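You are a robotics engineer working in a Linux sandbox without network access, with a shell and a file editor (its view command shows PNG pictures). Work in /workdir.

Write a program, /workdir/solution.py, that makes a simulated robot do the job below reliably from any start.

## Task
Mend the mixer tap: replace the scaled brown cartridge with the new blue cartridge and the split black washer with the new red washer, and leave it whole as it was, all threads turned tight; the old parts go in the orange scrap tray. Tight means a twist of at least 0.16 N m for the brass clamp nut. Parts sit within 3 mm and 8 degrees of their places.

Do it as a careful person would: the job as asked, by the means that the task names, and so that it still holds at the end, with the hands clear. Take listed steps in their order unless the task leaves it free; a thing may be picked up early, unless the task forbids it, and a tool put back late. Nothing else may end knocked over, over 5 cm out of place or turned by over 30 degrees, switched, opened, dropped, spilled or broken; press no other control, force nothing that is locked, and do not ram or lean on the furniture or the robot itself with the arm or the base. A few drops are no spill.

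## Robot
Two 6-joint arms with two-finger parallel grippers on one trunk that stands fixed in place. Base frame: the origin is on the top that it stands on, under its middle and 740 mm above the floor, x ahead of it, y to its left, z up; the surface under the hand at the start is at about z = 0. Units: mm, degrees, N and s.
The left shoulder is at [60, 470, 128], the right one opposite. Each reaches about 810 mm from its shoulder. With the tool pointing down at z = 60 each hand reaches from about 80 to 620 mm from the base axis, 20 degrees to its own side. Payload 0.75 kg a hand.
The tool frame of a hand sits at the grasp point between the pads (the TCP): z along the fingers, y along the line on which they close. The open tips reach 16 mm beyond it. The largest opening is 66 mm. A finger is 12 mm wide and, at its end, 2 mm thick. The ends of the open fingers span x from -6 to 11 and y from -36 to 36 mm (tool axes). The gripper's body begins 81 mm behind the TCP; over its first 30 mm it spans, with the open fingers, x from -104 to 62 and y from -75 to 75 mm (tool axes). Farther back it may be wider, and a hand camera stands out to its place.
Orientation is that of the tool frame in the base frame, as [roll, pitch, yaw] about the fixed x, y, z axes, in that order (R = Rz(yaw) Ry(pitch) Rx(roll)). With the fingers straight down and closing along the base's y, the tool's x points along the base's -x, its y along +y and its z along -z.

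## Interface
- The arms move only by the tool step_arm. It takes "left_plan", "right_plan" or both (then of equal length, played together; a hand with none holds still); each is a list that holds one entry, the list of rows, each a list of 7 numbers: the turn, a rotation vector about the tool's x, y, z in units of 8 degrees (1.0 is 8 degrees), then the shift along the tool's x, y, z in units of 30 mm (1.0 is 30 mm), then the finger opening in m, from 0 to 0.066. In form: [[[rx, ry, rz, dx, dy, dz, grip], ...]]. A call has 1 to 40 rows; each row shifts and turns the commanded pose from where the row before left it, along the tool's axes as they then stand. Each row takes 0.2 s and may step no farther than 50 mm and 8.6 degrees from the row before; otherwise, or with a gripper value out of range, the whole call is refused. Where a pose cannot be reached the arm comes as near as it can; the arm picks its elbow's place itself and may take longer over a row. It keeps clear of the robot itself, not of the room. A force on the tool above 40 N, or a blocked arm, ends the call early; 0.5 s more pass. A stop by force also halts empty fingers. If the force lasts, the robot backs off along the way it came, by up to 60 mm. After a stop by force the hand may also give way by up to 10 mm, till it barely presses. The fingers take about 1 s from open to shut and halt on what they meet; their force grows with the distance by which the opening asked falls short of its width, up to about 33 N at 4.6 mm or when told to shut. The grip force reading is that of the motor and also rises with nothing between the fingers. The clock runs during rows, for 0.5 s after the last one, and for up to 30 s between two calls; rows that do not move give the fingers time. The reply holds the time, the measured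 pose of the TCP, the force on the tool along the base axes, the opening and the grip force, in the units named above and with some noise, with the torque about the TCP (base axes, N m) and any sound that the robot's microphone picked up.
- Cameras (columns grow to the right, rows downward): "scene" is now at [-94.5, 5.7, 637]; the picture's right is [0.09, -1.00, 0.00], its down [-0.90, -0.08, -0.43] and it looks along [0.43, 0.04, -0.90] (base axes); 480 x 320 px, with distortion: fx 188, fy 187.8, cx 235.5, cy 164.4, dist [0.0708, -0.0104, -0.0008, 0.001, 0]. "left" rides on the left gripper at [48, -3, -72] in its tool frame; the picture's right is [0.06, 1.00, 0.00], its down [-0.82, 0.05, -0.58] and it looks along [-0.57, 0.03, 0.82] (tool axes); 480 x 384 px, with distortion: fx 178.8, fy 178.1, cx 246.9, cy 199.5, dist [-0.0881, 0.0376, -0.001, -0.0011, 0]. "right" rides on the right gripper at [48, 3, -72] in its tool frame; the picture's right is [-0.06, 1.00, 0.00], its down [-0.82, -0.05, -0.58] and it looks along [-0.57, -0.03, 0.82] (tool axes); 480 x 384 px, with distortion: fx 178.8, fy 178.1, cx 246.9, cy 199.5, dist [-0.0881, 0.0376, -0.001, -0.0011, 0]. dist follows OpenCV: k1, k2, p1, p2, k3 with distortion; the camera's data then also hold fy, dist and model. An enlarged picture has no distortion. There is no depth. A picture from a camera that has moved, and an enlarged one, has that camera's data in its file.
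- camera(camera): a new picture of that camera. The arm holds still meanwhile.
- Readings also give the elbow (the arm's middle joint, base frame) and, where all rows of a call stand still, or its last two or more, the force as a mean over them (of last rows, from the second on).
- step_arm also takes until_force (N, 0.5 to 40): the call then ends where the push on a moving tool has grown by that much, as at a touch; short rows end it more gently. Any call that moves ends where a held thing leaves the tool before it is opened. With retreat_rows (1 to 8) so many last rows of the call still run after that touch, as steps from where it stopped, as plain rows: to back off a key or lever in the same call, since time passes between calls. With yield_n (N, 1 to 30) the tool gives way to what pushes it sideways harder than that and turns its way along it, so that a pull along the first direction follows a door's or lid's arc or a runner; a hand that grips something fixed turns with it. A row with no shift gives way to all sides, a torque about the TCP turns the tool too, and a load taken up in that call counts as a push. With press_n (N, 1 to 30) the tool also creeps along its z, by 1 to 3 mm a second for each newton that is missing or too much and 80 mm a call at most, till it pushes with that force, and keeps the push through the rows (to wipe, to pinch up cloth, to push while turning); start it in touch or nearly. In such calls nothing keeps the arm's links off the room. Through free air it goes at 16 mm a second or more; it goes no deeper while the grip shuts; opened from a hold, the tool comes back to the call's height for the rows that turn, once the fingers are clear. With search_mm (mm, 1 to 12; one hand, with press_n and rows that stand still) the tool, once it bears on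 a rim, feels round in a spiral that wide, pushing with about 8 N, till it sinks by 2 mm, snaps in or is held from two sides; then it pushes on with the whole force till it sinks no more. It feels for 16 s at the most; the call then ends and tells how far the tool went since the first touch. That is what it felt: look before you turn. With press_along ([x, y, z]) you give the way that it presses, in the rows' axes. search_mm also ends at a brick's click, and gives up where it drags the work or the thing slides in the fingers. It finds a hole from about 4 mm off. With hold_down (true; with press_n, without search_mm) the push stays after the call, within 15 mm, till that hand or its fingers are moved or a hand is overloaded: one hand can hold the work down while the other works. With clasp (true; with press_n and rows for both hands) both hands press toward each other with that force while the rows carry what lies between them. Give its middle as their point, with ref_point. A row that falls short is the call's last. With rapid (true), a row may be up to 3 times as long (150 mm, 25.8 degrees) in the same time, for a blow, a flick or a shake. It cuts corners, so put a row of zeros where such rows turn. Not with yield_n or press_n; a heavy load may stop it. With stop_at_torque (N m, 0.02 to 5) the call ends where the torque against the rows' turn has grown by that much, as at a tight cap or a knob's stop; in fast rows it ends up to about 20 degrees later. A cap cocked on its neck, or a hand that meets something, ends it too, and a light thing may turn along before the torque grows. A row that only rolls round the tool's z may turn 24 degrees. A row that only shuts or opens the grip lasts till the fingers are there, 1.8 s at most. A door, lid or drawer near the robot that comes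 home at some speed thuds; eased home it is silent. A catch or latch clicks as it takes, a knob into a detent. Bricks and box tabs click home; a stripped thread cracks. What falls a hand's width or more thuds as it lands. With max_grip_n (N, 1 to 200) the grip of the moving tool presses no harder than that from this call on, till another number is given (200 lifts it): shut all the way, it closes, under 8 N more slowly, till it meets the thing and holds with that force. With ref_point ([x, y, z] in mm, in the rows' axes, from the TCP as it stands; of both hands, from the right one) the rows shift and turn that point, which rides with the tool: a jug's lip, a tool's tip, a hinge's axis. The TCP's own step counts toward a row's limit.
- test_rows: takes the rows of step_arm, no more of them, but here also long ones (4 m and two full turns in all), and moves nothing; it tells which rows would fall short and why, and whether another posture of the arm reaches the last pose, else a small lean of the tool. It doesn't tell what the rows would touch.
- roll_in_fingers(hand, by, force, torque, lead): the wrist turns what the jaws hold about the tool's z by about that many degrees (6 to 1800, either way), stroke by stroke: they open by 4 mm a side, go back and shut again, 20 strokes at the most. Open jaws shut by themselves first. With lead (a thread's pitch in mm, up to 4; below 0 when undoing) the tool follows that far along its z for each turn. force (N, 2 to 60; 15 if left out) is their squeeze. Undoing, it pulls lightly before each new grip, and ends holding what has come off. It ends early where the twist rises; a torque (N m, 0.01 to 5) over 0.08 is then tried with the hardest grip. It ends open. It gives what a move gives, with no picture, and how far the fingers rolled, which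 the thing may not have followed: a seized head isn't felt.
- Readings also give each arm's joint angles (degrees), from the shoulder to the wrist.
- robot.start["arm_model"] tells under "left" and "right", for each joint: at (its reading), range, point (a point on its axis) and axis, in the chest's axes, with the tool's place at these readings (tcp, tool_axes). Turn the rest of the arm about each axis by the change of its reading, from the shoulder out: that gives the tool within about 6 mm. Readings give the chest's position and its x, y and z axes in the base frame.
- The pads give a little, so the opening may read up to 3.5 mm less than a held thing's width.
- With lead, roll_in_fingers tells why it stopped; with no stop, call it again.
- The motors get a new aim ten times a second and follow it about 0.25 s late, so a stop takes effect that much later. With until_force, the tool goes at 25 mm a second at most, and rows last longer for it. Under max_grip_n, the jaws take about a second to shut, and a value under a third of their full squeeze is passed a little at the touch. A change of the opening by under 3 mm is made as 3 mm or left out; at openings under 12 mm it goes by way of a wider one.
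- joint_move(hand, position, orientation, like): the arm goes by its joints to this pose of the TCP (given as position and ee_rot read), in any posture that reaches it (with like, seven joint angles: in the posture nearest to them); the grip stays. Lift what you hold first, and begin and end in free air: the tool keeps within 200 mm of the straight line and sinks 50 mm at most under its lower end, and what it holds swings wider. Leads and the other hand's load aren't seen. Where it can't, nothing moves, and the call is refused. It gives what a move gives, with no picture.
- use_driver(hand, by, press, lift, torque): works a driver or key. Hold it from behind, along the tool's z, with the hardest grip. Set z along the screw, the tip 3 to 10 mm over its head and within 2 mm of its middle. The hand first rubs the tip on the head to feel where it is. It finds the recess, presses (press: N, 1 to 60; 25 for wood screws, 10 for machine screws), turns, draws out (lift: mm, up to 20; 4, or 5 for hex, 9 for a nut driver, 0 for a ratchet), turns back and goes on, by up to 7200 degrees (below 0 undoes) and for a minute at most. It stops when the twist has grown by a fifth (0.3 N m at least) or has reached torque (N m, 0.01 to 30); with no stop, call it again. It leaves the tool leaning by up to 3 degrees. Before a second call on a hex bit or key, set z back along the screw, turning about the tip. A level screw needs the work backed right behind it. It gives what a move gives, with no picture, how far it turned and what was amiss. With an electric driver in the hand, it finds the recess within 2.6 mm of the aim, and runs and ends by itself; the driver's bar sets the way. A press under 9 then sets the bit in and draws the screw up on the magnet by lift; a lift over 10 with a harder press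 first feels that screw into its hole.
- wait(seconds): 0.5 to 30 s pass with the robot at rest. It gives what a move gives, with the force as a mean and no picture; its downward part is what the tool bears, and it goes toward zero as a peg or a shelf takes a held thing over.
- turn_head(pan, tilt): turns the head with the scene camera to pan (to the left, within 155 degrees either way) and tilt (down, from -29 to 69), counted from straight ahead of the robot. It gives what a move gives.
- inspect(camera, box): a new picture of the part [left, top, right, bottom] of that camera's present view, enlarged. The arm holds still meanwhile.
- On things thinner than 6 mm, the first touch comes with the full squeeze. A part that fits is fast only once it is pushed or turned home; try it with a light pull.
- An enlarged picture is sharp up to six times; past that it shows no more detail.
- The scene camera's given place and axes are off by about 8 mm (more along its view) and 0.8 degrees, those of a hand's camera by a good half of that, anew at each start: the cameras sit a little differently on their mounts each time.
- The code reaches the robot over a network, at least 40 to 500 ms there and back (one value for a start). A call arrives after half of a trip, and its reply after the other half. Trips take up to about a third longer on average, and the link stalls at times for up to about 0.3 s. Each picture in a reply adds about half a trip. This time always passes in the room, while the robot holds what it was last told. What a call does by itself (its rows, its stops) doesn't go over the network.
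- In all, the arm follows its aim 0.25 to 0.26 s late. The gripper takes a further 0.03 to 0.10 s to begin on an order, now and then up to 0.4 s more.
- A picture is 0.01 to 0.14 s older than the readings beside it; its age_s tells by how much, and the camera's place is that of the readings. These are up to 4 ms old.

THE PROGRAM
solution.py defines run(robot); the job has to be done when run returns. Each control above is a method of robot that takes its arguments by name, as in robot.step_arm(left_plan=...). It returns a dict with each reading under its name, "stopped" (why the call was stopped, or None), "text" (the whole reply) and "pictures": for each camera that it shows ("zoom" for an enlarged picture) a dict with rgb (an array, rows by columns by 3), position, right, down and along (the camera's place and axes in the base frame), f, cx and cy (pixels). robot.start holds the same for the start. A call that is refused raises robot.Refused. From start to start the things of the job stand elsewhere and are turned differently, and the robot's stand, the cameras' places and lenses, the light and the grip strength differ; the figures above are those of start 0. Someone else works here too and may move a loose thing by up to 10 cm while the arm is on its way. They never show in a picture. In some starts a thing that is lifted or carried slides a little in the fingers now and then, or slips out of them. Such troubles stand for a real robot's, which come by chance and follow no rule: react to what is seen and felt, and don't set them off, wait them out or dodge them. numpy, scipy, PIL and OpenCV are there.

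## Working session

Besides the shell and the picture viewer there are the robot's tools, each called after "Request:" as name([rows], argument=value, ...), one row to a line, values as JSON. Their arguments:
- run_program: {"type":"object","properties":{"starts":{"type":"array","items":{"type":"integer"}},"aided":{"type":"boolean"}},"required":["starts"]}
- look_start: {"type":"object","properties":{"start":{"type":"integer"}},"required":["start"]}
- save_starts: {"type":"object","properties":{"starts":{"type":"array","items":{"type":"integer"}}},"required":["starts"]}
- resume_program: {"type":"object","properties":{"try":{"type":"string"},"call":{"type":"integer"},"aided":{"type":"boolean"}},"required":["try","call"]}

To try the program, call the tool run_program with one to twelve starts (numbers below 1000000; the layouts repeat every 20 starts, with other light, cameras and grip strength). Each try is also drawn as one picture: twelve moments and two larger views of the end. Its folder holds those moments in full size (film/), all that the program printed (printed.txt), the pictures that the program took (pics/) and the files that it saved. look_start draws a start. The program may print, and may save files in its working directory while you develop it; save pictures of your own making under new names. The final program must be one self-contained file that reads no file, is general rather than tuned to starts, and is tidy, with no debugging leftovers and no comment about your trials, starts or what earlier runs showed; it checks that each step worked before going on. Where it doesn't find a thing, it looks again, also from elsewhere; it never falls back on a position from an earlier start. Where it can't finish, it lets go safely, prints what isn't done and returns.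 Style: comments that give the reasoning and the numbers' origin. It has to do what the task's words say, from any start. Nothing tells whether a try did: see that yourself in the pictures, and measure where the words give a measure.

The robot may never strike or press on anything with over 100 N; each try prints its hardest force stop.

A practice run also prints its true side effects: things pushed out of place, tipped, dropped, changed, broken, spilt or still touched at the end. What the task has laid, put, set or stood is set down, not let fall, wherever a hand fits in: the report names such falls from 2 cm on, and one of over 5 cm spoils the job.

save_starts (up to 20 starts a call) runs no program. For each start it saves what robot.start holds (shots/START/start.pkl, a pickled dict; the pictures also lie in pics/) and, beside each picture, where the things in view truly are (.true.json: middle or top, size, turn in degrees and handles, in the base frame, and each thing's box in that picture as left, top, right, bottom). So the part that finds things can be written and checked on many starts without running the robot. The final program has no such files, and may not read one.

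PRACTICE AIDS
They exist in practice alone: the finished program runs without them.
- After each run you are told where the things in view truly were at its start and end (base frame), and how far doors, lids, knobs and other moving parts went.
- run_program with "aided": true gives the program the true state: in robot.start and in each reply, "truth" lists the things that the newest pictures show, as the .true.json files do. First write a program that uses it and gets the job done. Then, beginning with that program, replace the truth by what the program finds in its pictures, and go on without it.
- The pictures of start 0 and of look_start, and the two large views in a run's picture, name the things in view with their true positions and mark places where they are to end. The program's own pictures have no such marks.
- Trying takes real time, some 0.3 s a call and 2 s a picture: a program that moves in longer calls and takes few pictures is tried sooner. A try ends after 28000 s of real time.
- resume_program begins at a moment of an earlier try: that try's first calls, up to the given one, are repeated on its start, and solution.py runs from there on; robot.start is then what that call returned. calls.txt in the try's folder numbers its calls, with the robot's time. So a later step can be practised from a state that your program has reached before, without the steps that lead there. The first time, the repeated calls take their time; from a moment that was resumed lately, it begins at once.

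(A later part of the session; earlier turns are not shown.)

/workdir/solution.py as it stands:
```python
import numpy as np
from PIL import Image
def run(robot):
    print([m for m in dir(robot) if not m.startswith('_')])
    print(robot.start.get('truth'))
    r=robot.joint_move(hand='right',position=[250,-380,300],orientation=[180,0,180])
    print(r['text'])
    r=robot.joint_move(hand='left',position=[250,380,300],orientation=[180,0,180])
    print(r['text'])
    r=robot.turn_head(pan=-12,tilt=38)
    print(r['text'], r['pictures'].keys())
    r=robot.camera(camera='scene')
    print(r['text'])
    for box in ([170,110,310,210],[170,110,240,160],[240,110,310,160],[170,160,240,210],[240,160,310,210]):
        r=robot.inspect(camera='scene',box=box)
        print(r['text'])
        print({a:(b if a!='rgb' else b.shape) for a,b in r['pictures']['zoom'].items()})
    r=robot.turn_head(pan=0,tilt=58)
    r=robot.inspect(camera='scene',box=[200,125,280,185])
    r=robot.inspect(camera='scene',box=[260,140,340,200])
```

```bash
cd /workdir; ls -R runs/003_start0; head -c 1500 runs/003_start0/printed.txt; cat runs/003_start0/calls.txt
```

```text
runs/003_start0:
calls.txt
film
film.png
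pics
printed.txt
solution.py

runs/003_start0/film:
00_0s.png
01_0s.png
02_0s.png
03_5s.png
04_5s.png
05_5s.png
06_5s.png
07_5s.png
08_5s.png
09_7s.png
10_7s.png
11_7s.png

runs/003_start0/pics:
000_left.json
000_left.png
000_right.json
000_right.png
000_scene.json
000_scene.png
004_scene.json
004_scene.png
005_zoom.json
005_zoom.png
006_zoom.json
006_zoom.png
007_zoom.json
007_zoom.png
008_zoom.json
008_zoom.png
009_zoom.json
009_zoom.png
011_zoom.json
011_zoom.png
012_zoom.json
012_zoom.png
['Refused', 'start']
[{'name': 'new blue cartridge', 'centre': [202.0, -143.0, 41.0], 'size': [30.0, 33.0, 82.0], 'yaw': 46.0, 'tilt': 0, 'foot_top_z': [0.0, 82.0]}, {'name': 'new red washer', 'centre': [108.0, -177.0, 4.0], 'size': [31.0, 31.0, 8.0], 'yaw': 168.0, 'tilt': 0, 'foot_top_z': [0.0, 8.0]}, {'name': 'chrome shroud', 'centre': [230.0, 0.0, 108.0], 'size': [51.0, 51.0, 44.0], 'yaw': -90.0, 'tilt': 0, 'foot_top_z': [86.0, 131.0]}, {'name': 'mixer handle', 'centre': [199.0, 0.0, 145.0], 'size': [44.0, 105.0, 21.0], 'yaw': -90.0, 'tilt': 0, 'foot_top_z': [135.0, 156.0]}, {'name': 'scrap tray', 'top': [151.0, 247.0, 4.0], 'size': [144.0, 104.0], 'yaw': -124.0}, {'name': 'leaflet', 'centre': [530.0, -131.0, 133.0], 'size': [420.0, 193.0, 265.0], 'yaw': -79.0, 'tilt': 0, 'foot_top_z': [0.0, 265.0]}, {'name': 'orange scrap tray', 'centre': [151.0, 247.0, 13.0], 'size': [150.0, 110.0, 25.0], 'yaw': -124.0, 'tilt': 0, 'foot_top_z': [0.0, 25.0]}]
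time_s: 1.8
left_position: [310.9, 168.4, 297.9]
left_ee_rot: [179.4, -0.5, 179.8]
left_force: [-2.3, 1.6, -2.2]
left_moment: [-0.02, -0.14, 0.05]
left_opening: 66.0
left_gripper_force: 0.1
left_joint angles: [50.3, 9.3, 0.0, 64.7, 0.0, 106.9, 50.0]
left_elbow: [127.9, 388.0, 415.0]
right_position: [250.8, -378.6, 297.5]
right_ee_rot: [-179.7, -0.8, -179.7]
right_force: [5.8, 3.7, 5.8]
right_moment: [-0.08, 0.39, -0.04]
right_opening: 66.0
right_gripper_force: 0.0
right_joint angles: [25.5, -25.7, 0.0, 101.6, 0.1, 105.0, 25.2]
right_1 1.8 s joint_move
2 3.3 s joint_move
3 4.7 s turn_head
4 4.8 s camera
5 5.0 s inspect
6 5.2 s inspect
7 5.3 s inspect
8 5.5 s inspect
9 5.7 s inspect
10 7.1 s turn_head
11 7.2 s inspect
12 7.3 s inspect
```

View /workdir/runs/003_start0/film.png

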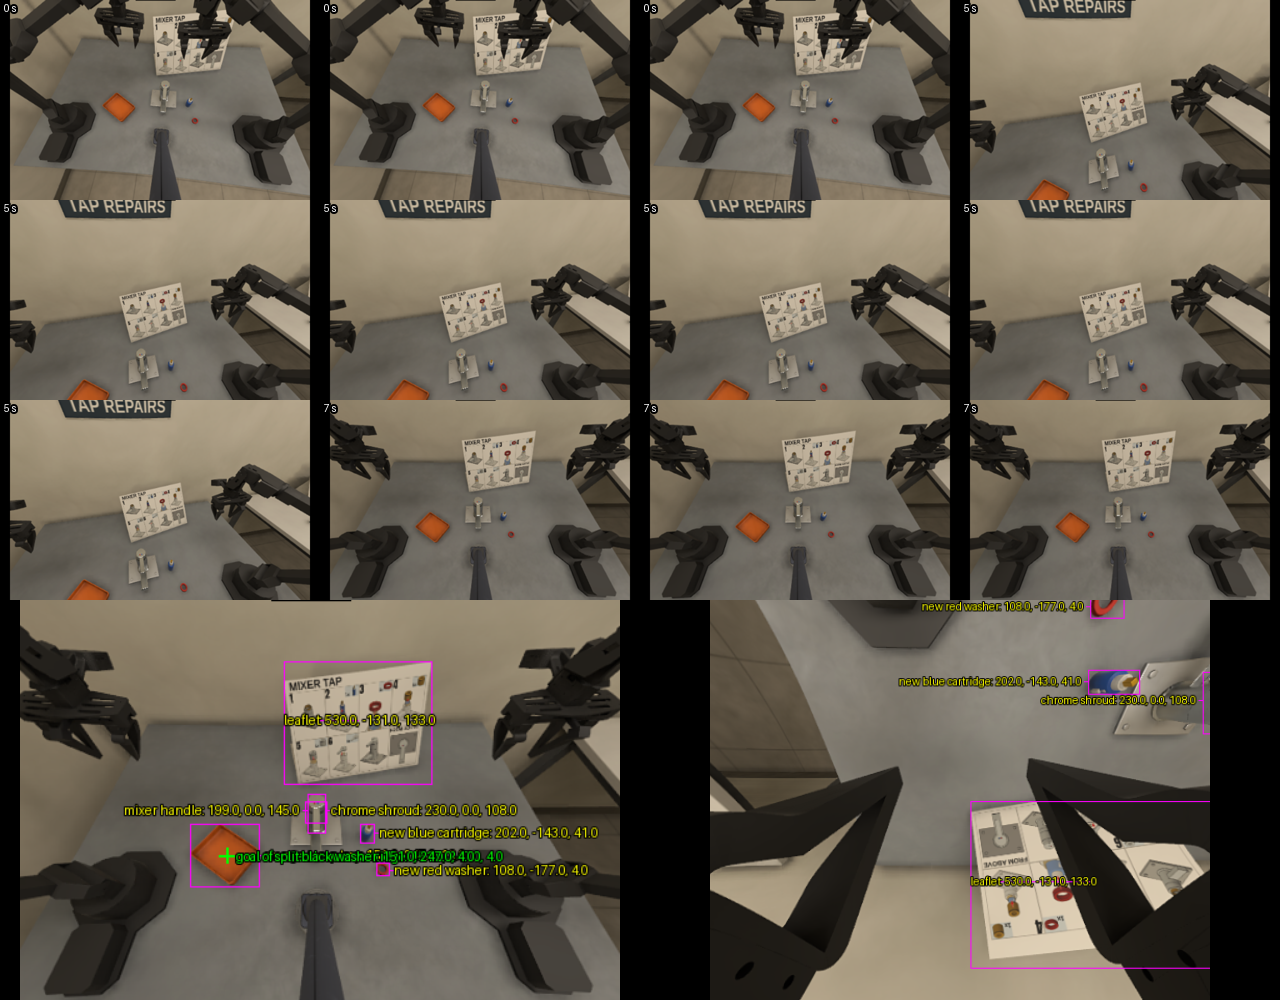

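```bash
cd /workdir; cat > mont.py <<'EOF'
import sys
from PIL import Image, ImageDraw
def mont(files,out,cols=2,scale=1.0):
    ims=[Image.open(f).convert('RGB') for f in files]
    w=max(i.width for i in ims);h=max(i.height for i in ims)
    w=int(w*scale);h=int(h*scale)
    rows=(len(ims)+cols-1)//cols
    M=Image.new('RGB',(w*cols,h*rows))
    for k,(i,f) in enumerate(zip(ims,files)):
        i=i.resize((int(i.width*scale),int(i.height*scale)),Image.LANCZOS)
        ImageDraw.Draw(i).text((2,2),'/'.join(f.split('/')[1:]).replace('pics/',''),fill=(0,255,255))
        M.paste(i,((k%cols)*w,(k//cols)*h))
    M.save(out)
if __name__=='__main__':
    mont(sys.argv[3:],'/tmp/m.png',int(sys.argv[1]),float(sys.argv[2]))
EOF
python3 mont.py 2 1.5 runs/003_start0/pics/00[6-9]_zoom.png runs/003_start0/pics/01*zoom.png
```

```text
(no output)
```

View /tmp/m.png

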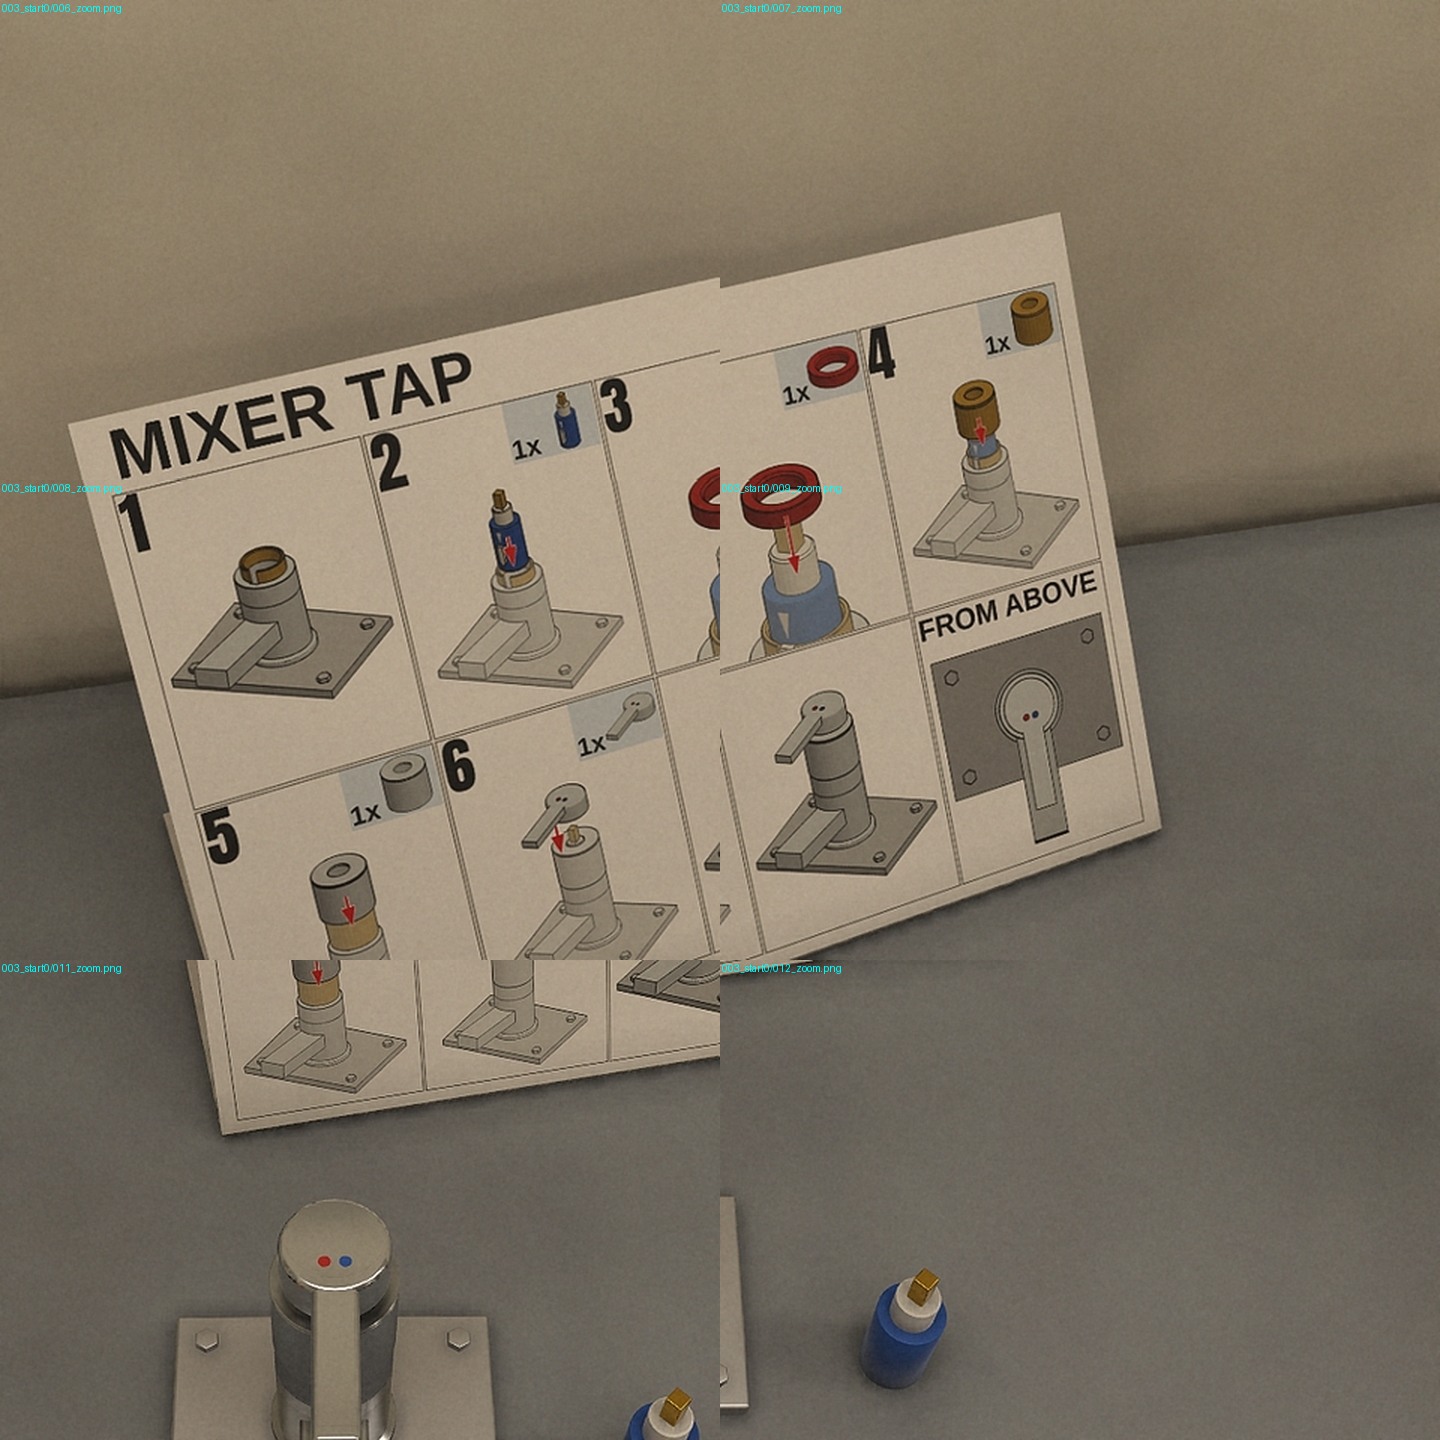

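```bash
cd /workdir; cat > lib0.py <<'EOF'
import numpy as np, cv2, pickle, time
from scipy.spatial.transform import Rotation as Rot
np.set_printoptions(precision=2,suppress=True,linewidth=200)
DOWN=np.diag([-1.,1,-1])
def Rz(d): return Rot.from_euler('z',d,degrees=True).as_matrix()
def Ry(d): return Rot.from_euler('y',d,degrees=True).as_matrix()
def Rx(d): return Rot.from_euler('x',d,degrees=True).as_matrix()
class Arm:
    def __init__(s,robot,side):
        s.robot=robot; s.side=side; s.take(robot.start); s.grip=s.opening/1000
        s.cp=s.p.copy(); s.cR=s.R.copy()
    def take(s,r):
        s.r=r
        s.p=np.array(r[s.side+'_position'],float)
        s.R=Rot.from_euler('xyz',r[s.side+'_ee_rot'],degrees=True).as_matrix()
        s.F=np.array(r[s.side+'_force']); s.M=np.array(r[s.side+'_moment']); s.opening=r[s.side+'_opening']
        s.gf=r[s.side+'_gripper_force']; s.q=np.array(r[s.side+'_joint angles'])
    def show(s,tag=''):
        e=Rot.from_matrix(s.R@s.cR.T).as_rotvec(degrees=True)
        print(f"[{s.r['time_s']:.1f}] {tag} {s.side} p{s.p} err{s.p-s.cp} rerr{e} F{s.F} M{s.M} op{s.opening} gf{s.gf} stop={s.r['stopped']}")
    def rows(s,p,R,step=30.,astep=8.,n=None):
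        rv=Rot.from_matrix(s.cR.T@R).as_rotvec(degrees=True)
        n=n or max(1,int(np.ceil(max(np.linalg.norm(p-s.cp)/step,np.linalg.norm(rv)/astep))))
        out=[];Rk=s.cR.copy();d=(p-s.cp)/n;dR=Rot.from_rotvec(rv/n,degrees=True).as_matrix()
        for k in range(n):
            out.append([*(rv/n/8),*(Rk.T@d/30),s.grip]);Rk=Rk@dR
        return [[float(v) for v in r] for r in out]
    def send(s,rows,**kw):
        r=s.robot.step_arm(**{s.side+'_plan':[rows]},**kw); s.take(r); return r
    def go(s,p=None,R=None,grip=None,step=30.,hold=0,**kw):
        p=s.cp if p is None else np.array(p,float); R=s.cR if R is None else R
        if grip is not None: s.grip=grip/1000
        rows=s.rows(p,R,step)+[[0,0,0,0,0,0,s.grip]]*hold
        while rows:
            r=s.send(rows[:40],**kw); rows=rows[40:]
            if r['stopped']: break
        s.cp=p.copy(); s.cR=R.copy()
        return r
def extra(r):
    return [l for l in r['text'].split('\n') if not l.startswith(('left_','right_','chest','head','time_s'))]
def truth(r,keys=None):
    for t in r.get('truth') or []:
        if 'centre' in t and (keys is None or any(k in t['name'] for k in keys)): print('   T',t['name'],t['centre'],t['size'],'yaw',t['yaw'],'tilt',t['tilt'],t['foot_top_z'],{k:v for k,v in t.items() if k not in('name','centre','size','yaw','tilt','foot_top_z')})
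EOF
cat > body.py <<'EOF'
def run(robot):
    R=Arm(robot,'right');L=Arm(robot,'left')
    R.show('start')
    for i in range(3):
        r=R.go(hold=1);R.show('zero')
    print(r['text'],r['pictures'].keys())
    L.go([250,330,300],DOWN);L.show()
    R.go([230,0,300],DOWN);R.show()
    r=R.go(hold=3);R.show()
    r=robot.camera(camera='right')
    R.go([230,0,220],DOWN);R.show()
    r=robot.camera(camera='right')
    r=robot.inspect(camera='right',box=[140,10,360,186]);print(r['text'],r['pictures']['zoom']['rgb'].shape)
    R.go([230,0,190],DOWN);R.show()
    r=robot.camera(camera='right')
    r=robot.inspect(camera='right',box=[140,10,360,186])
    R.go([230,0,220],DOWN);R.show()
    R.go([202,-143,220],DOWN);R.show()
    R.go([202,-143,120],DOWN);R.show()
    r=robot.camera(camera='right')
    r=robot.inspect(camera='right',box=[190,70,310,166])
    R.go([108,-177,120],DOWN);R.show()
    R.go([108,-177,60],DOWN);R.show()
    r=robot.camera(camera='right')
    r=robot.inspect(camera='right',box=[190,90,310,186])
    R.go(grip=0,hold=6);R.show()
    r=robot.camera(camera='right')
    r=robot.inspect(camera='right',box=[190,120,310,216])
    R.go(grip=30,hold=6);R.show()
    r=robot.camera(camera='right')
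    r=robot.inspect(camera='right',box=[190,120,310,216])
EOF
cat lib0.py body.py > solution.py
```

```text
(no output)
```

Request:
run_program(starts=[0], aided=true)

```text
start 0: the program ran to its end; ended at 24 s after 28 calls; force stops 0; side effects: none; picture: runs/004_start0/film.png
truly, at the start (base frame, mm): new blue cartridge middle [202.0, -143.0, 41.0], turned 46.0 degrees; new red washer middle [108.0, -177.0, 4.0], turned 168.0 degrees; chrome shroud middle [230.0, 0.0, 108.0], turned -90.0 degrees; mixer handle middle [199.0, 0.0, 145.0], turned -90.0 degrees; scrap tray top [151.0, 247.0, 4.0], turned -124.0 degrees; leaflet middle [530.0, -131.0, 133.0], turned -79.0 degrees; orange scrap tray middle [151.0, 247.0, 13.0], turned -124.0 degrees
truly, at the end (base frame, mm): new blue cartridge middle [202.0, -143.0, 41.0], turned 46.0 degrees; new red washer middle [108.0, -177.0, 4.0], turned 168.0 degrees; chrome shroud middle [230.0, 0.0, 108.0], turned -90.0 degrees; mixer handle middle [199.0, 0.0, 145.0], turned -90.0 degrees; scrap tray top [151.0, 247.0, 4.0], turned -124.0 degrees; orange scrap tray middle [151.0, 247.0, 13.0], turned -124.0 degrees; leaflet middle [530.0, -131.0, 133.0], turned -79.0 degrees
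.2, 1.1, -1.1]
left_mean force: [-1.34, 0.81, -1.58]
left_moment: [0.02, -0.12, -0.01]
left_opening: 66.0
left_gripper_force: 0.1
left_joint angles: [50.3, 9.3, 0.0, 64.7, 0.0, 106.9, 50.0]
left_elbow: [127.9, 388.0, 415.0]
right_position: [271.8, -97.7, 297.3]
right_ee_rot: [-179.3, -0.4, -179.8]
right_force: [2.2, 2.7, 3.6]
right_mean force: [1.67, 3.14, 3.34]
right_moment: [-0.14, -0.03, -0.01]
right_opening: 66.0
right_gripper_force: 0.1
right_joint angles: [60.4, 17.9, 0.0, 52.3, 0.0, 110.7, 60.1]
right_elbow: [134.2, -341.3, 395.1]
right joints allow a turn about the tool's z of: [110.0, -230.0]
chest position: [0.1, -0.1, 127.9]
chest axes: [[1.0, 0.0, 0.0], [0.0, 1.0, 0.0], [0.0, 0.0, 1.0]]
head pan, tilt: [5.0, 64.6] dict_keys([])
[4.9]  left p[249.9 328.7 300.6] err[-0.1 -1.3  0.6] rerr[-0.3 -0.1 -0.1] F[ 5.7 -4.8  5.2] M[ 0.01 -0.09  0.01] op66.0 gf0.0 stop=None
[6.3]  right p[241.2 -25.4 296.3] err[ 11.2 -25.4  -3.7] rerr[-0.3 -0.   0.2] F[ 1.7  4.2 -0.1] M[-0.29  0.22  0.1 ] op66.0 gf0.0 stop=None
[7.7]  right p[241.6 -24.2 292.1] err[ 11.6 -24.2  -7.9] rerr[-0.8  0.1  0.1] F[3.4 8.5 2.3] M[-0.33  0.23  0.06] op66.0 gf0.1 stop=None
[9.1]  right p[241.5 -25.2 209.6] err[ 11.5 -25.2 -10.4] rerr[-1.1  0.3 -0.1] F[ 8.5 20.   6. ] M[-0.21  0.25  0.04] op66.0 gf0.1 stop=None
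2.06 times; it has an f, cx and cy of its own (384, 480, 3)
[10.3]  right p[241.3 -25.8 179.6] err[ 11.3 -25.8 -10.4] rerr[-1.1  0.3 -0.1] F[ 7.6 17.9  3. ] M[-0.24  0.24  0.05] op66.0 gf0.1 stop=None
[11.5]  right p[240.8 -26.8 209.2] err[ 10.8 -26.8 -10.8] rerr[-0.8  0.1  0. ] F[-0.6 -1.5 -5.8] M[ 0.32 -0.04  0.02] op66.0 gf0.0 stop=None
[13.1]  right p[ 211.9 -166.6  216.5] err[  9.9 -23.6  -3.5] rerr[-0.4  0.  -0.1] F[4.9 9.6 4.8] M[-0.32  0.18 -0.03] op66.0 gf0.1 stop=None
[14.5]  right p[ 212.2 -168.9  122.6] err[ 10.2 -25.9   2.6] rerr[ 0.6 -0.5 -0.1] F[ 0.5 -0.1  4.8] M[-0.29  0.15 -0.06] op66.0 gf0.1 stop=None
[16.3]  right p[ 119.9 -202.2  116.7] err[ 11.9 -25.2  -3.3] rerr[-0.2 -0.3 -0. ] F[2.  9.9 2.1] M[-0.34  0.15 -0.03] op66.0 gf0.0 stop=None
[17.3]  right p[ 118.9 -202.1   61.8] err[ 10.9 -25.1   1.8] rerr[ 0.6 -0.5 -0.1] F[0.4 0.1 5.1] M[-0.28  0.14 -0.02] op66.0 gf0.1 stop=None
[20.5]  right p[ 118.6 -202.4   59.6] err[ 10.6 -25.4  -0.4] rerr[ 0.5 -0.4 -0.1] F[-0.5 -0.8  3.3] M[-0.26 -0.06  0.03] op0.0 gf24.5 stop=None
[23.3]  right p[ 118.5 -202.5   59.4] err[ 10.5 -25.5  -0.6] rerr[ 0.5 -0.4 -0.1] F[-0.8 -1.   1.7] M[-0.06 -0.06  0.01] op30.0 gf0.0 stop=None
```

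```bash
cd /workdir; head -c 2500 runs/004_start0/printed.txt; ls runs/004_start0/pics/*.png;  python3 mont.py 3 1 $(ls runs/004_start0/pics/*.png | tail -n +4)
```

```text
[0.0] start right p[271.8 -97.7 297.5] err[0. 0. 0.] rerr[0. 0. 0.] F[0.4 1.1 1.2] M[0.   0.08 0.01] op66.0 gf0.0 stop=None
[1.0] zero right p[271.8 -97.7 297.4] err[ 0.   0.  -0.1] rerr[0. 0. 0.] F[1.6 3.1 4. ] M[-0.2   0.   -0.08] op66.0 gf0.0 stop=None
[2.0] zero right p[271.8 -97.7 297.3] err[ 0.   0.  -0.2] rerr[0. 0. 0.] F[1.9 4.  3. ] M[-0.18  0.02 -0.04] op66.0 gf0.0 stop=None
[3.0] zero right p[271.8 -97.7 297.3] err[ 0.   0.  -0.2] rerr[0. 0. 0.] F[2.2 2.7 3.6] M[-0.14 -0.03 -0.01] op66.0 gf0.1 stop=None
time_s: 3.0
left_position: [310.9, 168.4, 298.0]
left_ee_rot: [179.4, -0.5, 179.8]
left_force: [-0.2, 1.1, -1.1]
left_mean force: [-1.34, 0.81, -1.58]
left_moment: [0.02, -0.12, -0.01]
left_opening: 66.0
left_gripper_force: 0.1
left_joint angles: [50.3, 9.3, 0.0, 64.7, 0.0, 106.9, 50.0]
left_elbow: [127.9, 388.0, 415.0]
right_position: [271.8, -97.7, 297.3]
right_ee_rot: [-179.3, -0.4, -179.8]
right_force: [2.2, 2.7, 3.6]
right_mean force: [1.67, 3.14, 3.34]
right_moment: [-0.14, -0.03, -0.01]
right_opening: 66.0
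right_gripper_force: 0.1
right_joint angles: [60.4, 17.9, 0.0, 52.3, 0.0, 110.7, 60.1]
right_elbow: [134.2, -341.3, 395.1]
right joints allow a turn about the tool's z of: [110.0, -230.0]
chest position: [0.1, -0.1, 127.9]
chest axes: [[1.0, 0.0, 0.0], [0.0, 1.0, 0.0], [0.0, 0.0, 1.0]]
head pan, tilt: [5.0, 64.6] dict_keys([])
[4.9]  left p[249.9 328.7 300.6] err[-0.1 -1.3  0.6] rerr[-0.3 -0.1 -0.1] F[ 5.7 -4.8  5.2] M[ 0.01 -0.09  0.01] op66.0 gf0.0 stop=None
[6.3]  right p[241.2 -25.4 296.3] err[ 11.2 -25.4  -3.7] rerr[-0.3 -0.   0.2] F[ 1.7  4.2 -0.1] M[-0.29  0.22  0.1 ] op66.0 gf0.0 stop=None
[7.7]  right p[241.6 -24.2 292.1] err[ 11.6 -24.2  -7.9] rerr[-0.8  0.1  0.1] F[3.4 8.5 2.3] M[-0.33  0.23  0.06] op66.0 gf0.1 stop=None
[9.1]  right p[241.5 -25.2 209.6] err[ 11.5 -25.2 -10.4] rerr[-1.1  0.3 -0.1] F[ 8.5 20.   6. ] M[-0.21  0.25  0.04] op66.0 gf0.1 stop=None
2.06 times; it has an f, cx and cy of its own (384, 480, 3)
[10.3]  right p[241.3 -25.8 179.6] err[ 11.3 -25.8 -10.4] rerr[-1.1  0.3 -0.1] F[ 7.6 17.9  3. ] M[-0.24  0.24  0.05] op66.0 gf0.1 stop=None
[11.5]  right p[240.8 -26.8 209.2] err[ 10.8 -26.8 -10.8] rerr[-0.8  0.1  0. ] F[-0.6 -1.5 -5.8] M[ 0.32 -0.04  0.02] op66.0 gf0.0 stop=None
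[13.1]  right p[ 211.9 -166.6  216.5] err[  9.9 -23.6  -3.5] rerr[-0.4  0.  -0.1] F[4.9 9.6 4.8] M[-0.32  0.18 -0.03] op66.0 gf0.1 stop=None
[14.5]  right p[ 212.2 -168.9  122.6] err[ 10.2 -25.9   2.6] rerr[ 0.6 -0.5 -0.1] F[ 0.5 -0.1  4runs/004_start0/pics/000_left.png
runs/004_start0/pics/000_right.png
runs/004_start0/pics/000_scene.png
runs/004_start0/pics/008_right.png
runs/004_start0/pics/010_right.png
runs/004_start0/pics/011_zoom.png
runs/004_start0/pics/013_right.png
runs/004_start0/pics/014_zoom.png
runs/004_start0/pics/019_right.png
runs/004_start0/pics/020_zoom.png
runs/004_start0/pics/024_right.png
runs/004_start0/pics/025_zoom.png
runs/004_start0/pics/027_right.png
runs/004_start0/pics/028_zoom.png
runs/004_start0/pics/031_right.png
runs/004_start0/pics/032_zoom.png
```

View /tmp/m.png

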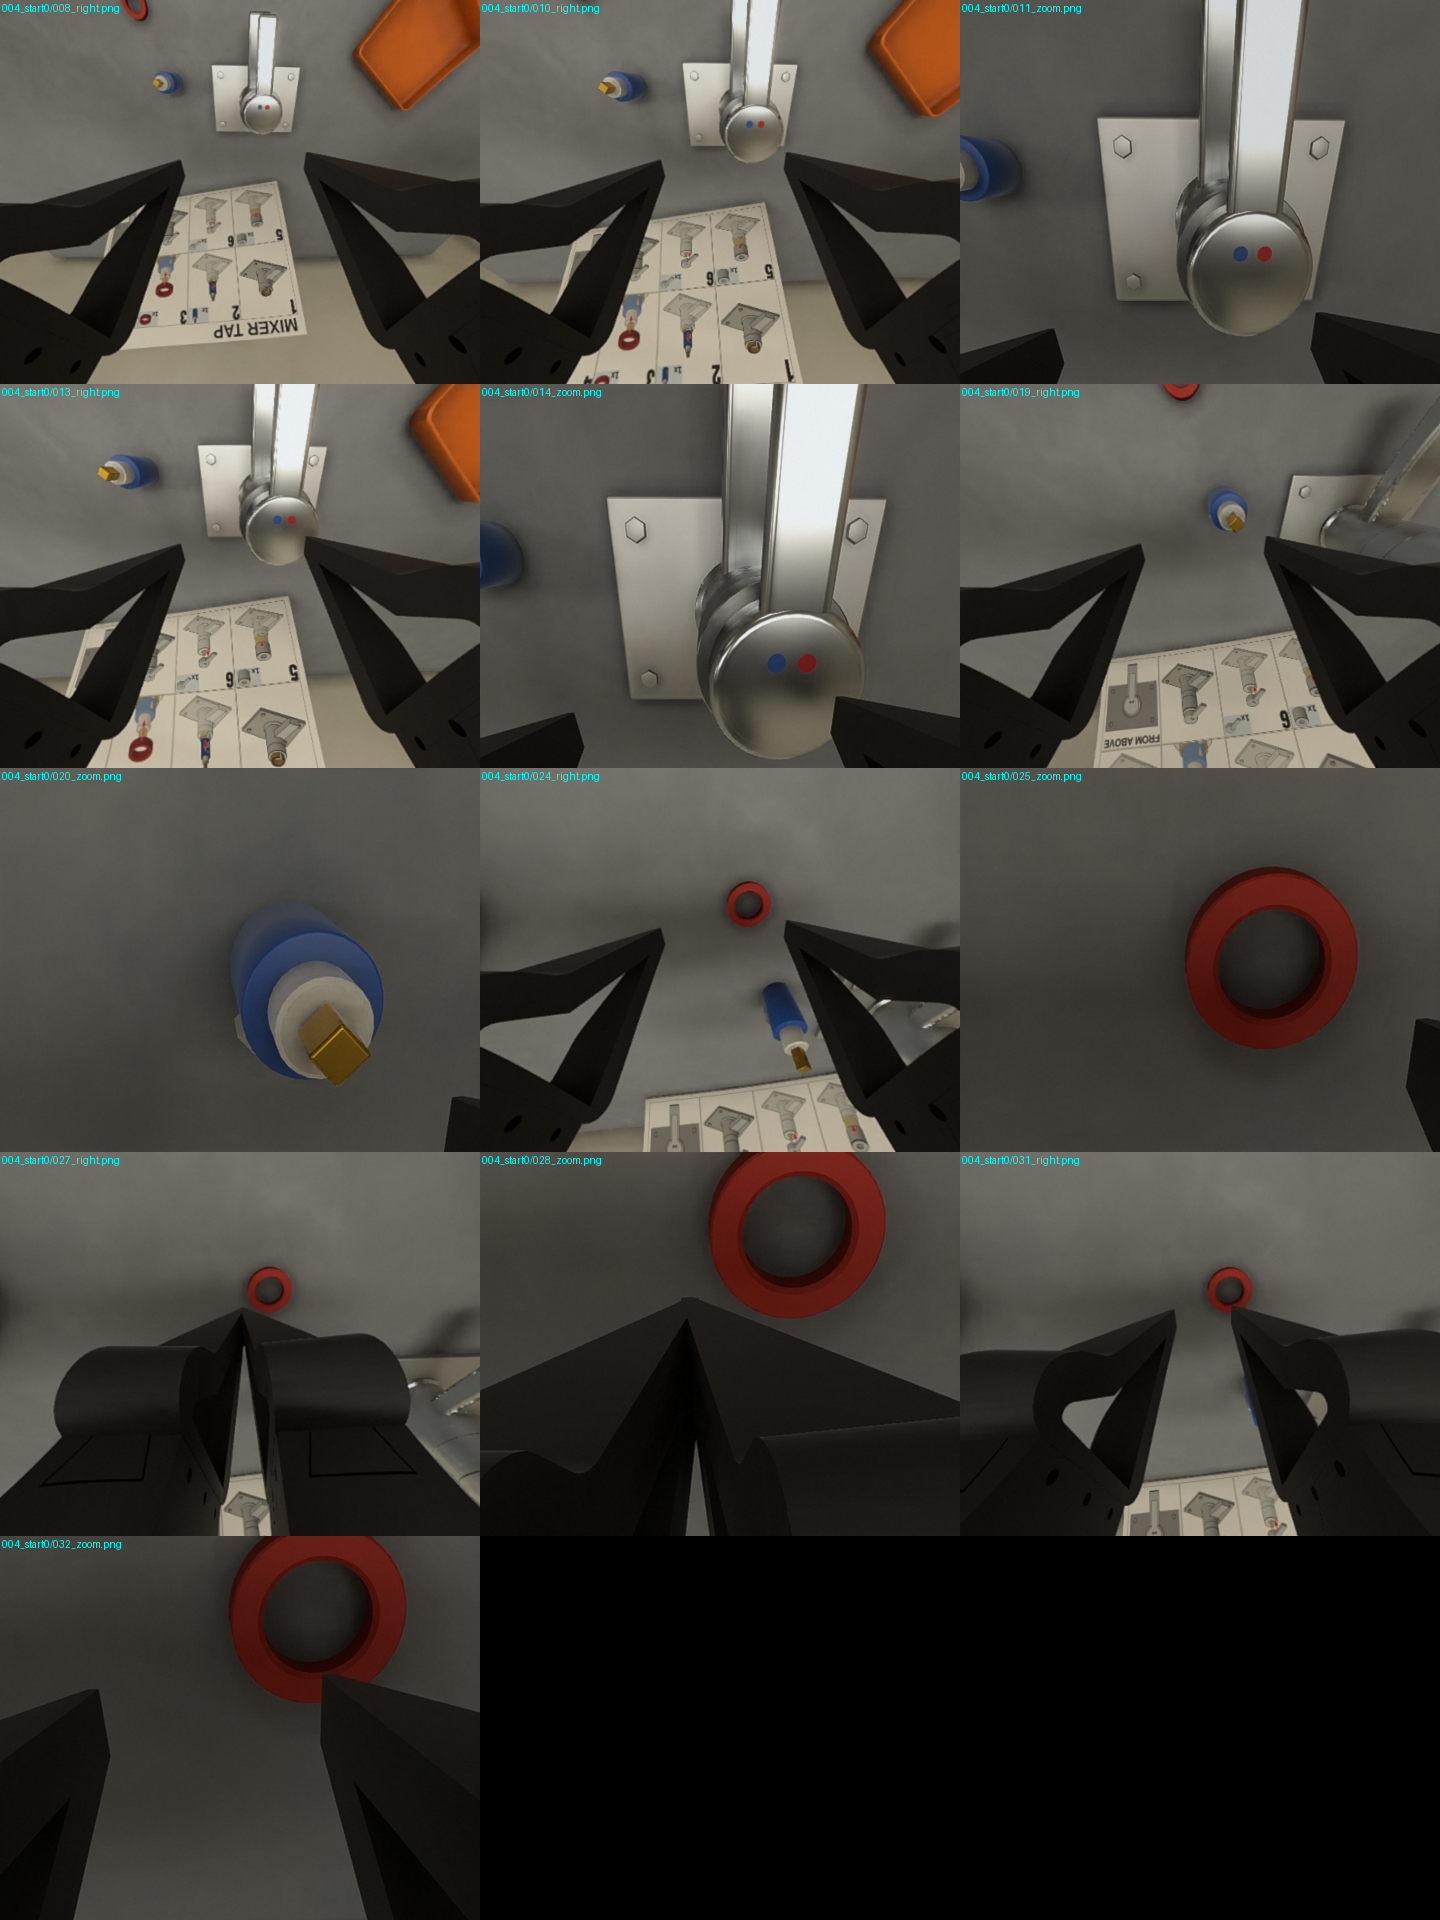

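```bash
cd /workdir; cat > off.py <<'EOF'
import numpy as np, json, cv2, pickle
from PIL import Image
from scipy.spatial.transform import Rotation as Rot
np.set_printoptions(precision=2,suppress=True,linewidth=200)
def load(f):
    d=json.load(open(f+'.json')); d['rgb']=np.array(Image.open(f+'.png').convert('RGB')); return d
def camR(d): return np.array([d['right'],d['down'],d['along']],float).T
def proj(d,P,R=None,p=None):
    R=camR(d) if R is None else R; p=np.array(d['position']) if p is None else p
    X=(np.atleast_2d(P)-p)@R; x=X[:,0]/X[:,2];y=X[:,1]/X[:,2]
    if 'dist' in d:
        k1,k2,p1,p2,k3=d['dist'];r2=x*x+y*y;s=1+k1*r2+k2*r2*r2
        x,y=x*s+2*p1*x*y+p2*(r2+2*x*x),y*s+p1*(r2+2*y*y)+2*p2*x*y
    return np.c_[d['cx']+d['f']*x,d['cy']+d.get('fy',d['f'])*y]
def back(d,uv,z):
    K=np.array([[d['f'],0,d['cx']],[0,d.get('fy',d['f']),d['cy']],[0,0,1]])
    n=cv2.undistortPoints(np.array(uv,float).reshape(-1,1,2),K,np.array(d.get('dist',[0]*5),float)).reshape(-1,2)
    r=np.c_[n,np.ones(len(n))]@camR(d).T;p=np.array(d['position'])
    return p+r*((z-p[2])/r[:,2])[:,None]
EOF
python3 -c "
from off import *
d=load('runs/004_start0/pics/011_zoom');print({k:v for k,v in d.items() if k!='rgb'})
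print(back(d,[[138,118],[385,121],[156,300],[354,300]],6))
print(back(d,[[289,272]],156),back(d,[[280,254],[305,254]],156))
d=load('runs/004_start0/pics/014_zoom')
print(back(d,[[127,113],[406,115],[151,314]],6))
d=load('runs/004_start0/pics/025_zoom');print(back(d,[[312,195]],8))
d=load('runs/004_start0/pics/020_zoom');print(back(d,[[339,288]],82))
d=load('runs/003_start0/pics/011_zoom');print(back(d,np.array([[180,357],[487,357]])/1.5,6),back(d,np.array([[335,286]])/1.5,156))
"; grep -v '^\[' runs/004_start0/printed.txt | tail -5; sed -n 1,12p runs/004_start0/calls.txt
```

```text
{'position': [195.4, -21.7, 280.4], 'right': [0.0599, 0.9981, -0.0184], 'down': [0.819, -0.0387, 0.5726], 'along': [0.5708, -0.0493, -0.8197], 'f': 368.6, 'cx': 232.3, 'cy': 411.9, 'age_s': 0.126}
[[174.35 -80.78   6.  ]
 [184.52  62.97   6.  ]
 [281.28 -89.39   6.  ]
 [289.27  58.45   6.  ]]
[[227.6   -7.47 156.  ]] [[221.94 -10.46 156.  ]
 [222.38  -2.59 156.  ]]
[[174.44 -80.03   6.  ]
 [184.15  63.29   6.  ]
 [281.21 -87.64   6.  ]]
[[ 108.46 -185.73    8.  ]]
[[ 200.71 -150.11   82.  ]]
[[290.97  70.1    6.  ]
 [290.74 -80.82   6.  ]] [[234.46  -4.88 156.  ]]
right joints allow a turn about the tool's z of: [110.0, -230.0]
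chest position: [0.1, -0.1, 127.9]
chest axes: [[1.0, 0.0, 0.0], [0.0, 1.0, 0.0], [0.0, 0.0, 1.0]]
head pan, tilt: [5.0, 64.6] dict_keys([])
2.06 times; it has an f, cx and cy of its own (384, 480, 3)
1 1.0 s step_arm
2 2.0 s step_arm
3 3.0 s step_arm
4 4.9 s step_arm
5 6.3 s step_arm
6 7.7 s step_arm
7 7.8 s camera
8 9.1 s step_arm
9 9.2 s camera
10 9.4 s inspect
11 10.3 s step_arm
12 10.4 s camera
```

```bash
cd /workdir; cat > body.py <<'EOF'
def run(robot):
    R=Arm(robot,'right');L=Arm(robot,'left')
    log=[]
    L.go([250,330,300],DOWN);L.show()
    R.go([230,-60,220],DOWN);R.show()
    R.go([230,0,200],DOWN);R.show()
    for i in range(3): R.go(hold=4);R.show('hold')
    r=robot.wait(seconds=5);R.take(r);R.show('wait')
    for ax in range(3):
        for d in [2]*6+[-2]*10+[2]*4:
            p=R.cp.copy();p[ax]+=d
            r=R.go(p);R.show(f'ax{ax} {d}')
            log.append((R.cp.copy(),R.cR.copy(),{k:v for k,v in r.items() if k not in('pictures','text')}))
    for ax in range(3):
        for d in [.5]*4+[-.5]*8+[.5]*4:
            v=np.zeros(3);v[ax]=d
            r=R.go(R=Rot.from_rotvec(v,degrees=True).as_matrix()@R.cR);R.show(f'rot{ax} {d}')
            log.append((R.cp.copy(),R.cR.copy(),{k:v for k,v in r.items() if k not in('pictures','text')}))
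    pickle.dump(log,open('log.pkl','wb'))
    print(robot.test_rows(right_plan=[R.rows(np.array([330,0,260.]),DOWN)])['text'])
    import os;print(os.getcwd(),os.listdir('.'),os.path.exists('/workdir/off.py'))
EOF
cat lib0.py body.py > solution.py
```

```text
(no output)
```

Request:
run_program(starts=[0], aided=true)

```text
start 0: the program ran to its end; ended at 105 s after 116 calls; force stops 0; side effects: none; picture: runs/005_start0/film.png
truly, at the start (base frame, mm): new blue cartridge middle [202.0, -143.0, 41.0], turned 46.0 degrees; new red washer middle [108.0, -177.0, 4.0], turned 168.0 degrees; chrome shroud middle [230.0, 0.0, 108.0], turned -90.0 degrees; mixer handle middle [199.0, 0.0, 145.0], turned -90.0 degrees; scrap tray top [151.0, 247.0, 4.0], turned -124.0 degrees; leaflet middle [530.0, -131.0, 133.0], turned -79.0 degrees; orange scrap tray middle [151.0, 247.0, 13.0], turned -124.0 degrees
truly, at the end (base frame, mm): new blue cartridge middle [202.0, -143.0, 41.0], turned 46.0 degrees; new red washer middle [108.0, -177.0, 4.0], turned 168.0 degrees; chrome shroud middle [230.0, 0.0, 108.0], turned -90.0 degrees; mixer handle middle [199.0, 0.0, 145.0], turned -90.0 degrees; scrap tray top [151.0, 247.0, 4.0], turned -124.0 degrees; orange scrap tray middle [151.0, 247.0, 13.0], turned -124.0 degrees; leaflet middle [530.0, -131.0, 133.0], turned -79.0 degrees
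0.4 -5.6] rerr[-0.8  -0.01 -0.1 ] F[-2.5 -3.4 -5.2] M[ 0.3  -0.23  0.03] op66.0 gf0.1 stop=None
[93.6] rot2 0.5 right p[229.2   1.2 193.6] err[-0.8  1.2 -6.4] rerr[-0.6  -0.02 -0.1 ] F[ 6.2 17.8  5.2] M[-0.36  0.18 -0.05] op66.0 gf0.1 stop=None
[94.4] rot2 0.5 right p[229.2   1.  195.9] err[-0.8  1.  -4.1] rerr[-0.6  -0.02 -0.1 ] F[-3.8 -9.1 -6.2] M[ 0.29 -0.21 -0.03] op66.0 gf0.2 stop=None
[95.2] rot2 -0.5 right p[229.2   1.1 196.1] err[-0.8  1.1 -3.9] rerr[-0.6  -0.02  0.2 ] F[-3.6 -7.  -6.2] M[ 0.26 -0.26  0.01] op66.0 gf0.0 stop=None
[96.1] rot2 -0.5 right p[229.2   1.1 196.2] err[-0.8  1.1 -3.8] rerr[-0.5  -0.01  0.5 ] F[ 0.  -0.5 -0.7] M[-0.04 -0.1  -0.01] op66.0 gf0.0 stop=None
[96.9] rot2 -0.5 right p[229.4   1.  196.2] err[-0.6  1.  -3.8] rerr[-0.5  -0.01  0.3 ] F[ 4.  13.2  5.2] M[-0.29  0.    0.  ] op66.0 gf0.1 stop=None
[97.7] rot2 -0.5 right p[229.4   1.  196.3] err[-0.6  1.  -3.7] rerr[-0.5 -0.   0.2] F[-0.1  0.3 -1.3] M[-0.06 -0.09  0.02] op66.0 gf0.1 stop=None
[98.5] rot2 -0.5 right p[229.6   0.9 196.3] err[-0.4  0.9 -3.7] rerr[-0.5  0.   0.7] F[ 4.8 11.9  4.3] M[-0.28 -0.02 -0.02] op66.0 gf0.0 stop=None
[99.3] rot2 -0.5 right p[229.7   0.9 196.3] err[-0.3  0.9 -3.7] rerr[-0.5   0.01  0.4 ] F[-0.1  0.1 -1.1] M[-0.03 -0.11 -0.03] op66.0 gf0.0 stop=None
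[100.4] rot2 -0.5 right p[229.3   0.7 195.5] err[-0.7  0.7 -4.5] rerr[-0.6   0.11  0.2 ] F[2.  5.2 0.6] M[-0.21 -0.09  0.01] op66.0 gf0.0 stop=None
[101.2] rot2 -0.5 right p[229.7   0.5 195.6] err[-0.3  0.5 -4.4] rerr[-0.6   0.02  0.4 ] F[1.5 4.3 1.3] M[-0.18  0.2   0.02] op66.0 gf0.0 stop=None
[102.0] rot2 0.5 right p[229.7   0.5 195.7] err[-0.3  0.5 -4.3] rerr[-0.6  -0.08 -0.1 ] F[ 4.2 11.1  3.8] M[-0.29  0.18  0.04] op66.0 gf0.0 stop=None
[102.9] rot2 0.5 right p[229.7   0.5 195.8] err[-0.3  0.5 -4.2] rerr[-0.6   0.01 -0.2 ] F[-0.9 -0.3 -2.8] M[ 0.14 -0.16 -0.01] op66.0 gf0.1 stop=None
[103.7] rot2 0.5 right p[229.6   0.6 195.9] err[-0.4  0.6 -4.1] rerr[-0.6   0.01 -0.4 ] F[-0.9 -1.6 -2.7] M[ 0.14 -0.21  0.  ] op66.0 gf0.0 stop=None
[104.5] rot2 0.5 right p[229.5   0.6 196. ] err[-0.5  0.6 -4. ] rerr[-0.6  0.  -0.3] F[-0.9 -1.8 -3.1] M[ 0.2  -0.19 -0.05] op66.0 gf0.0 stop=None
right hand would fall short: row 3, 4 (row 3: the arm is stretched; short by 20.0 mm and 0.0 degrees; no clear posture reaches the last pose from here; it does with the tool turned by [30.0, 0.0, 0.0] degrees about the base axes)
/workdir/runs/005_start0 ['.link', 'solution.py', 'printed.txt', 'pics', 'log.pkl'] True
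```

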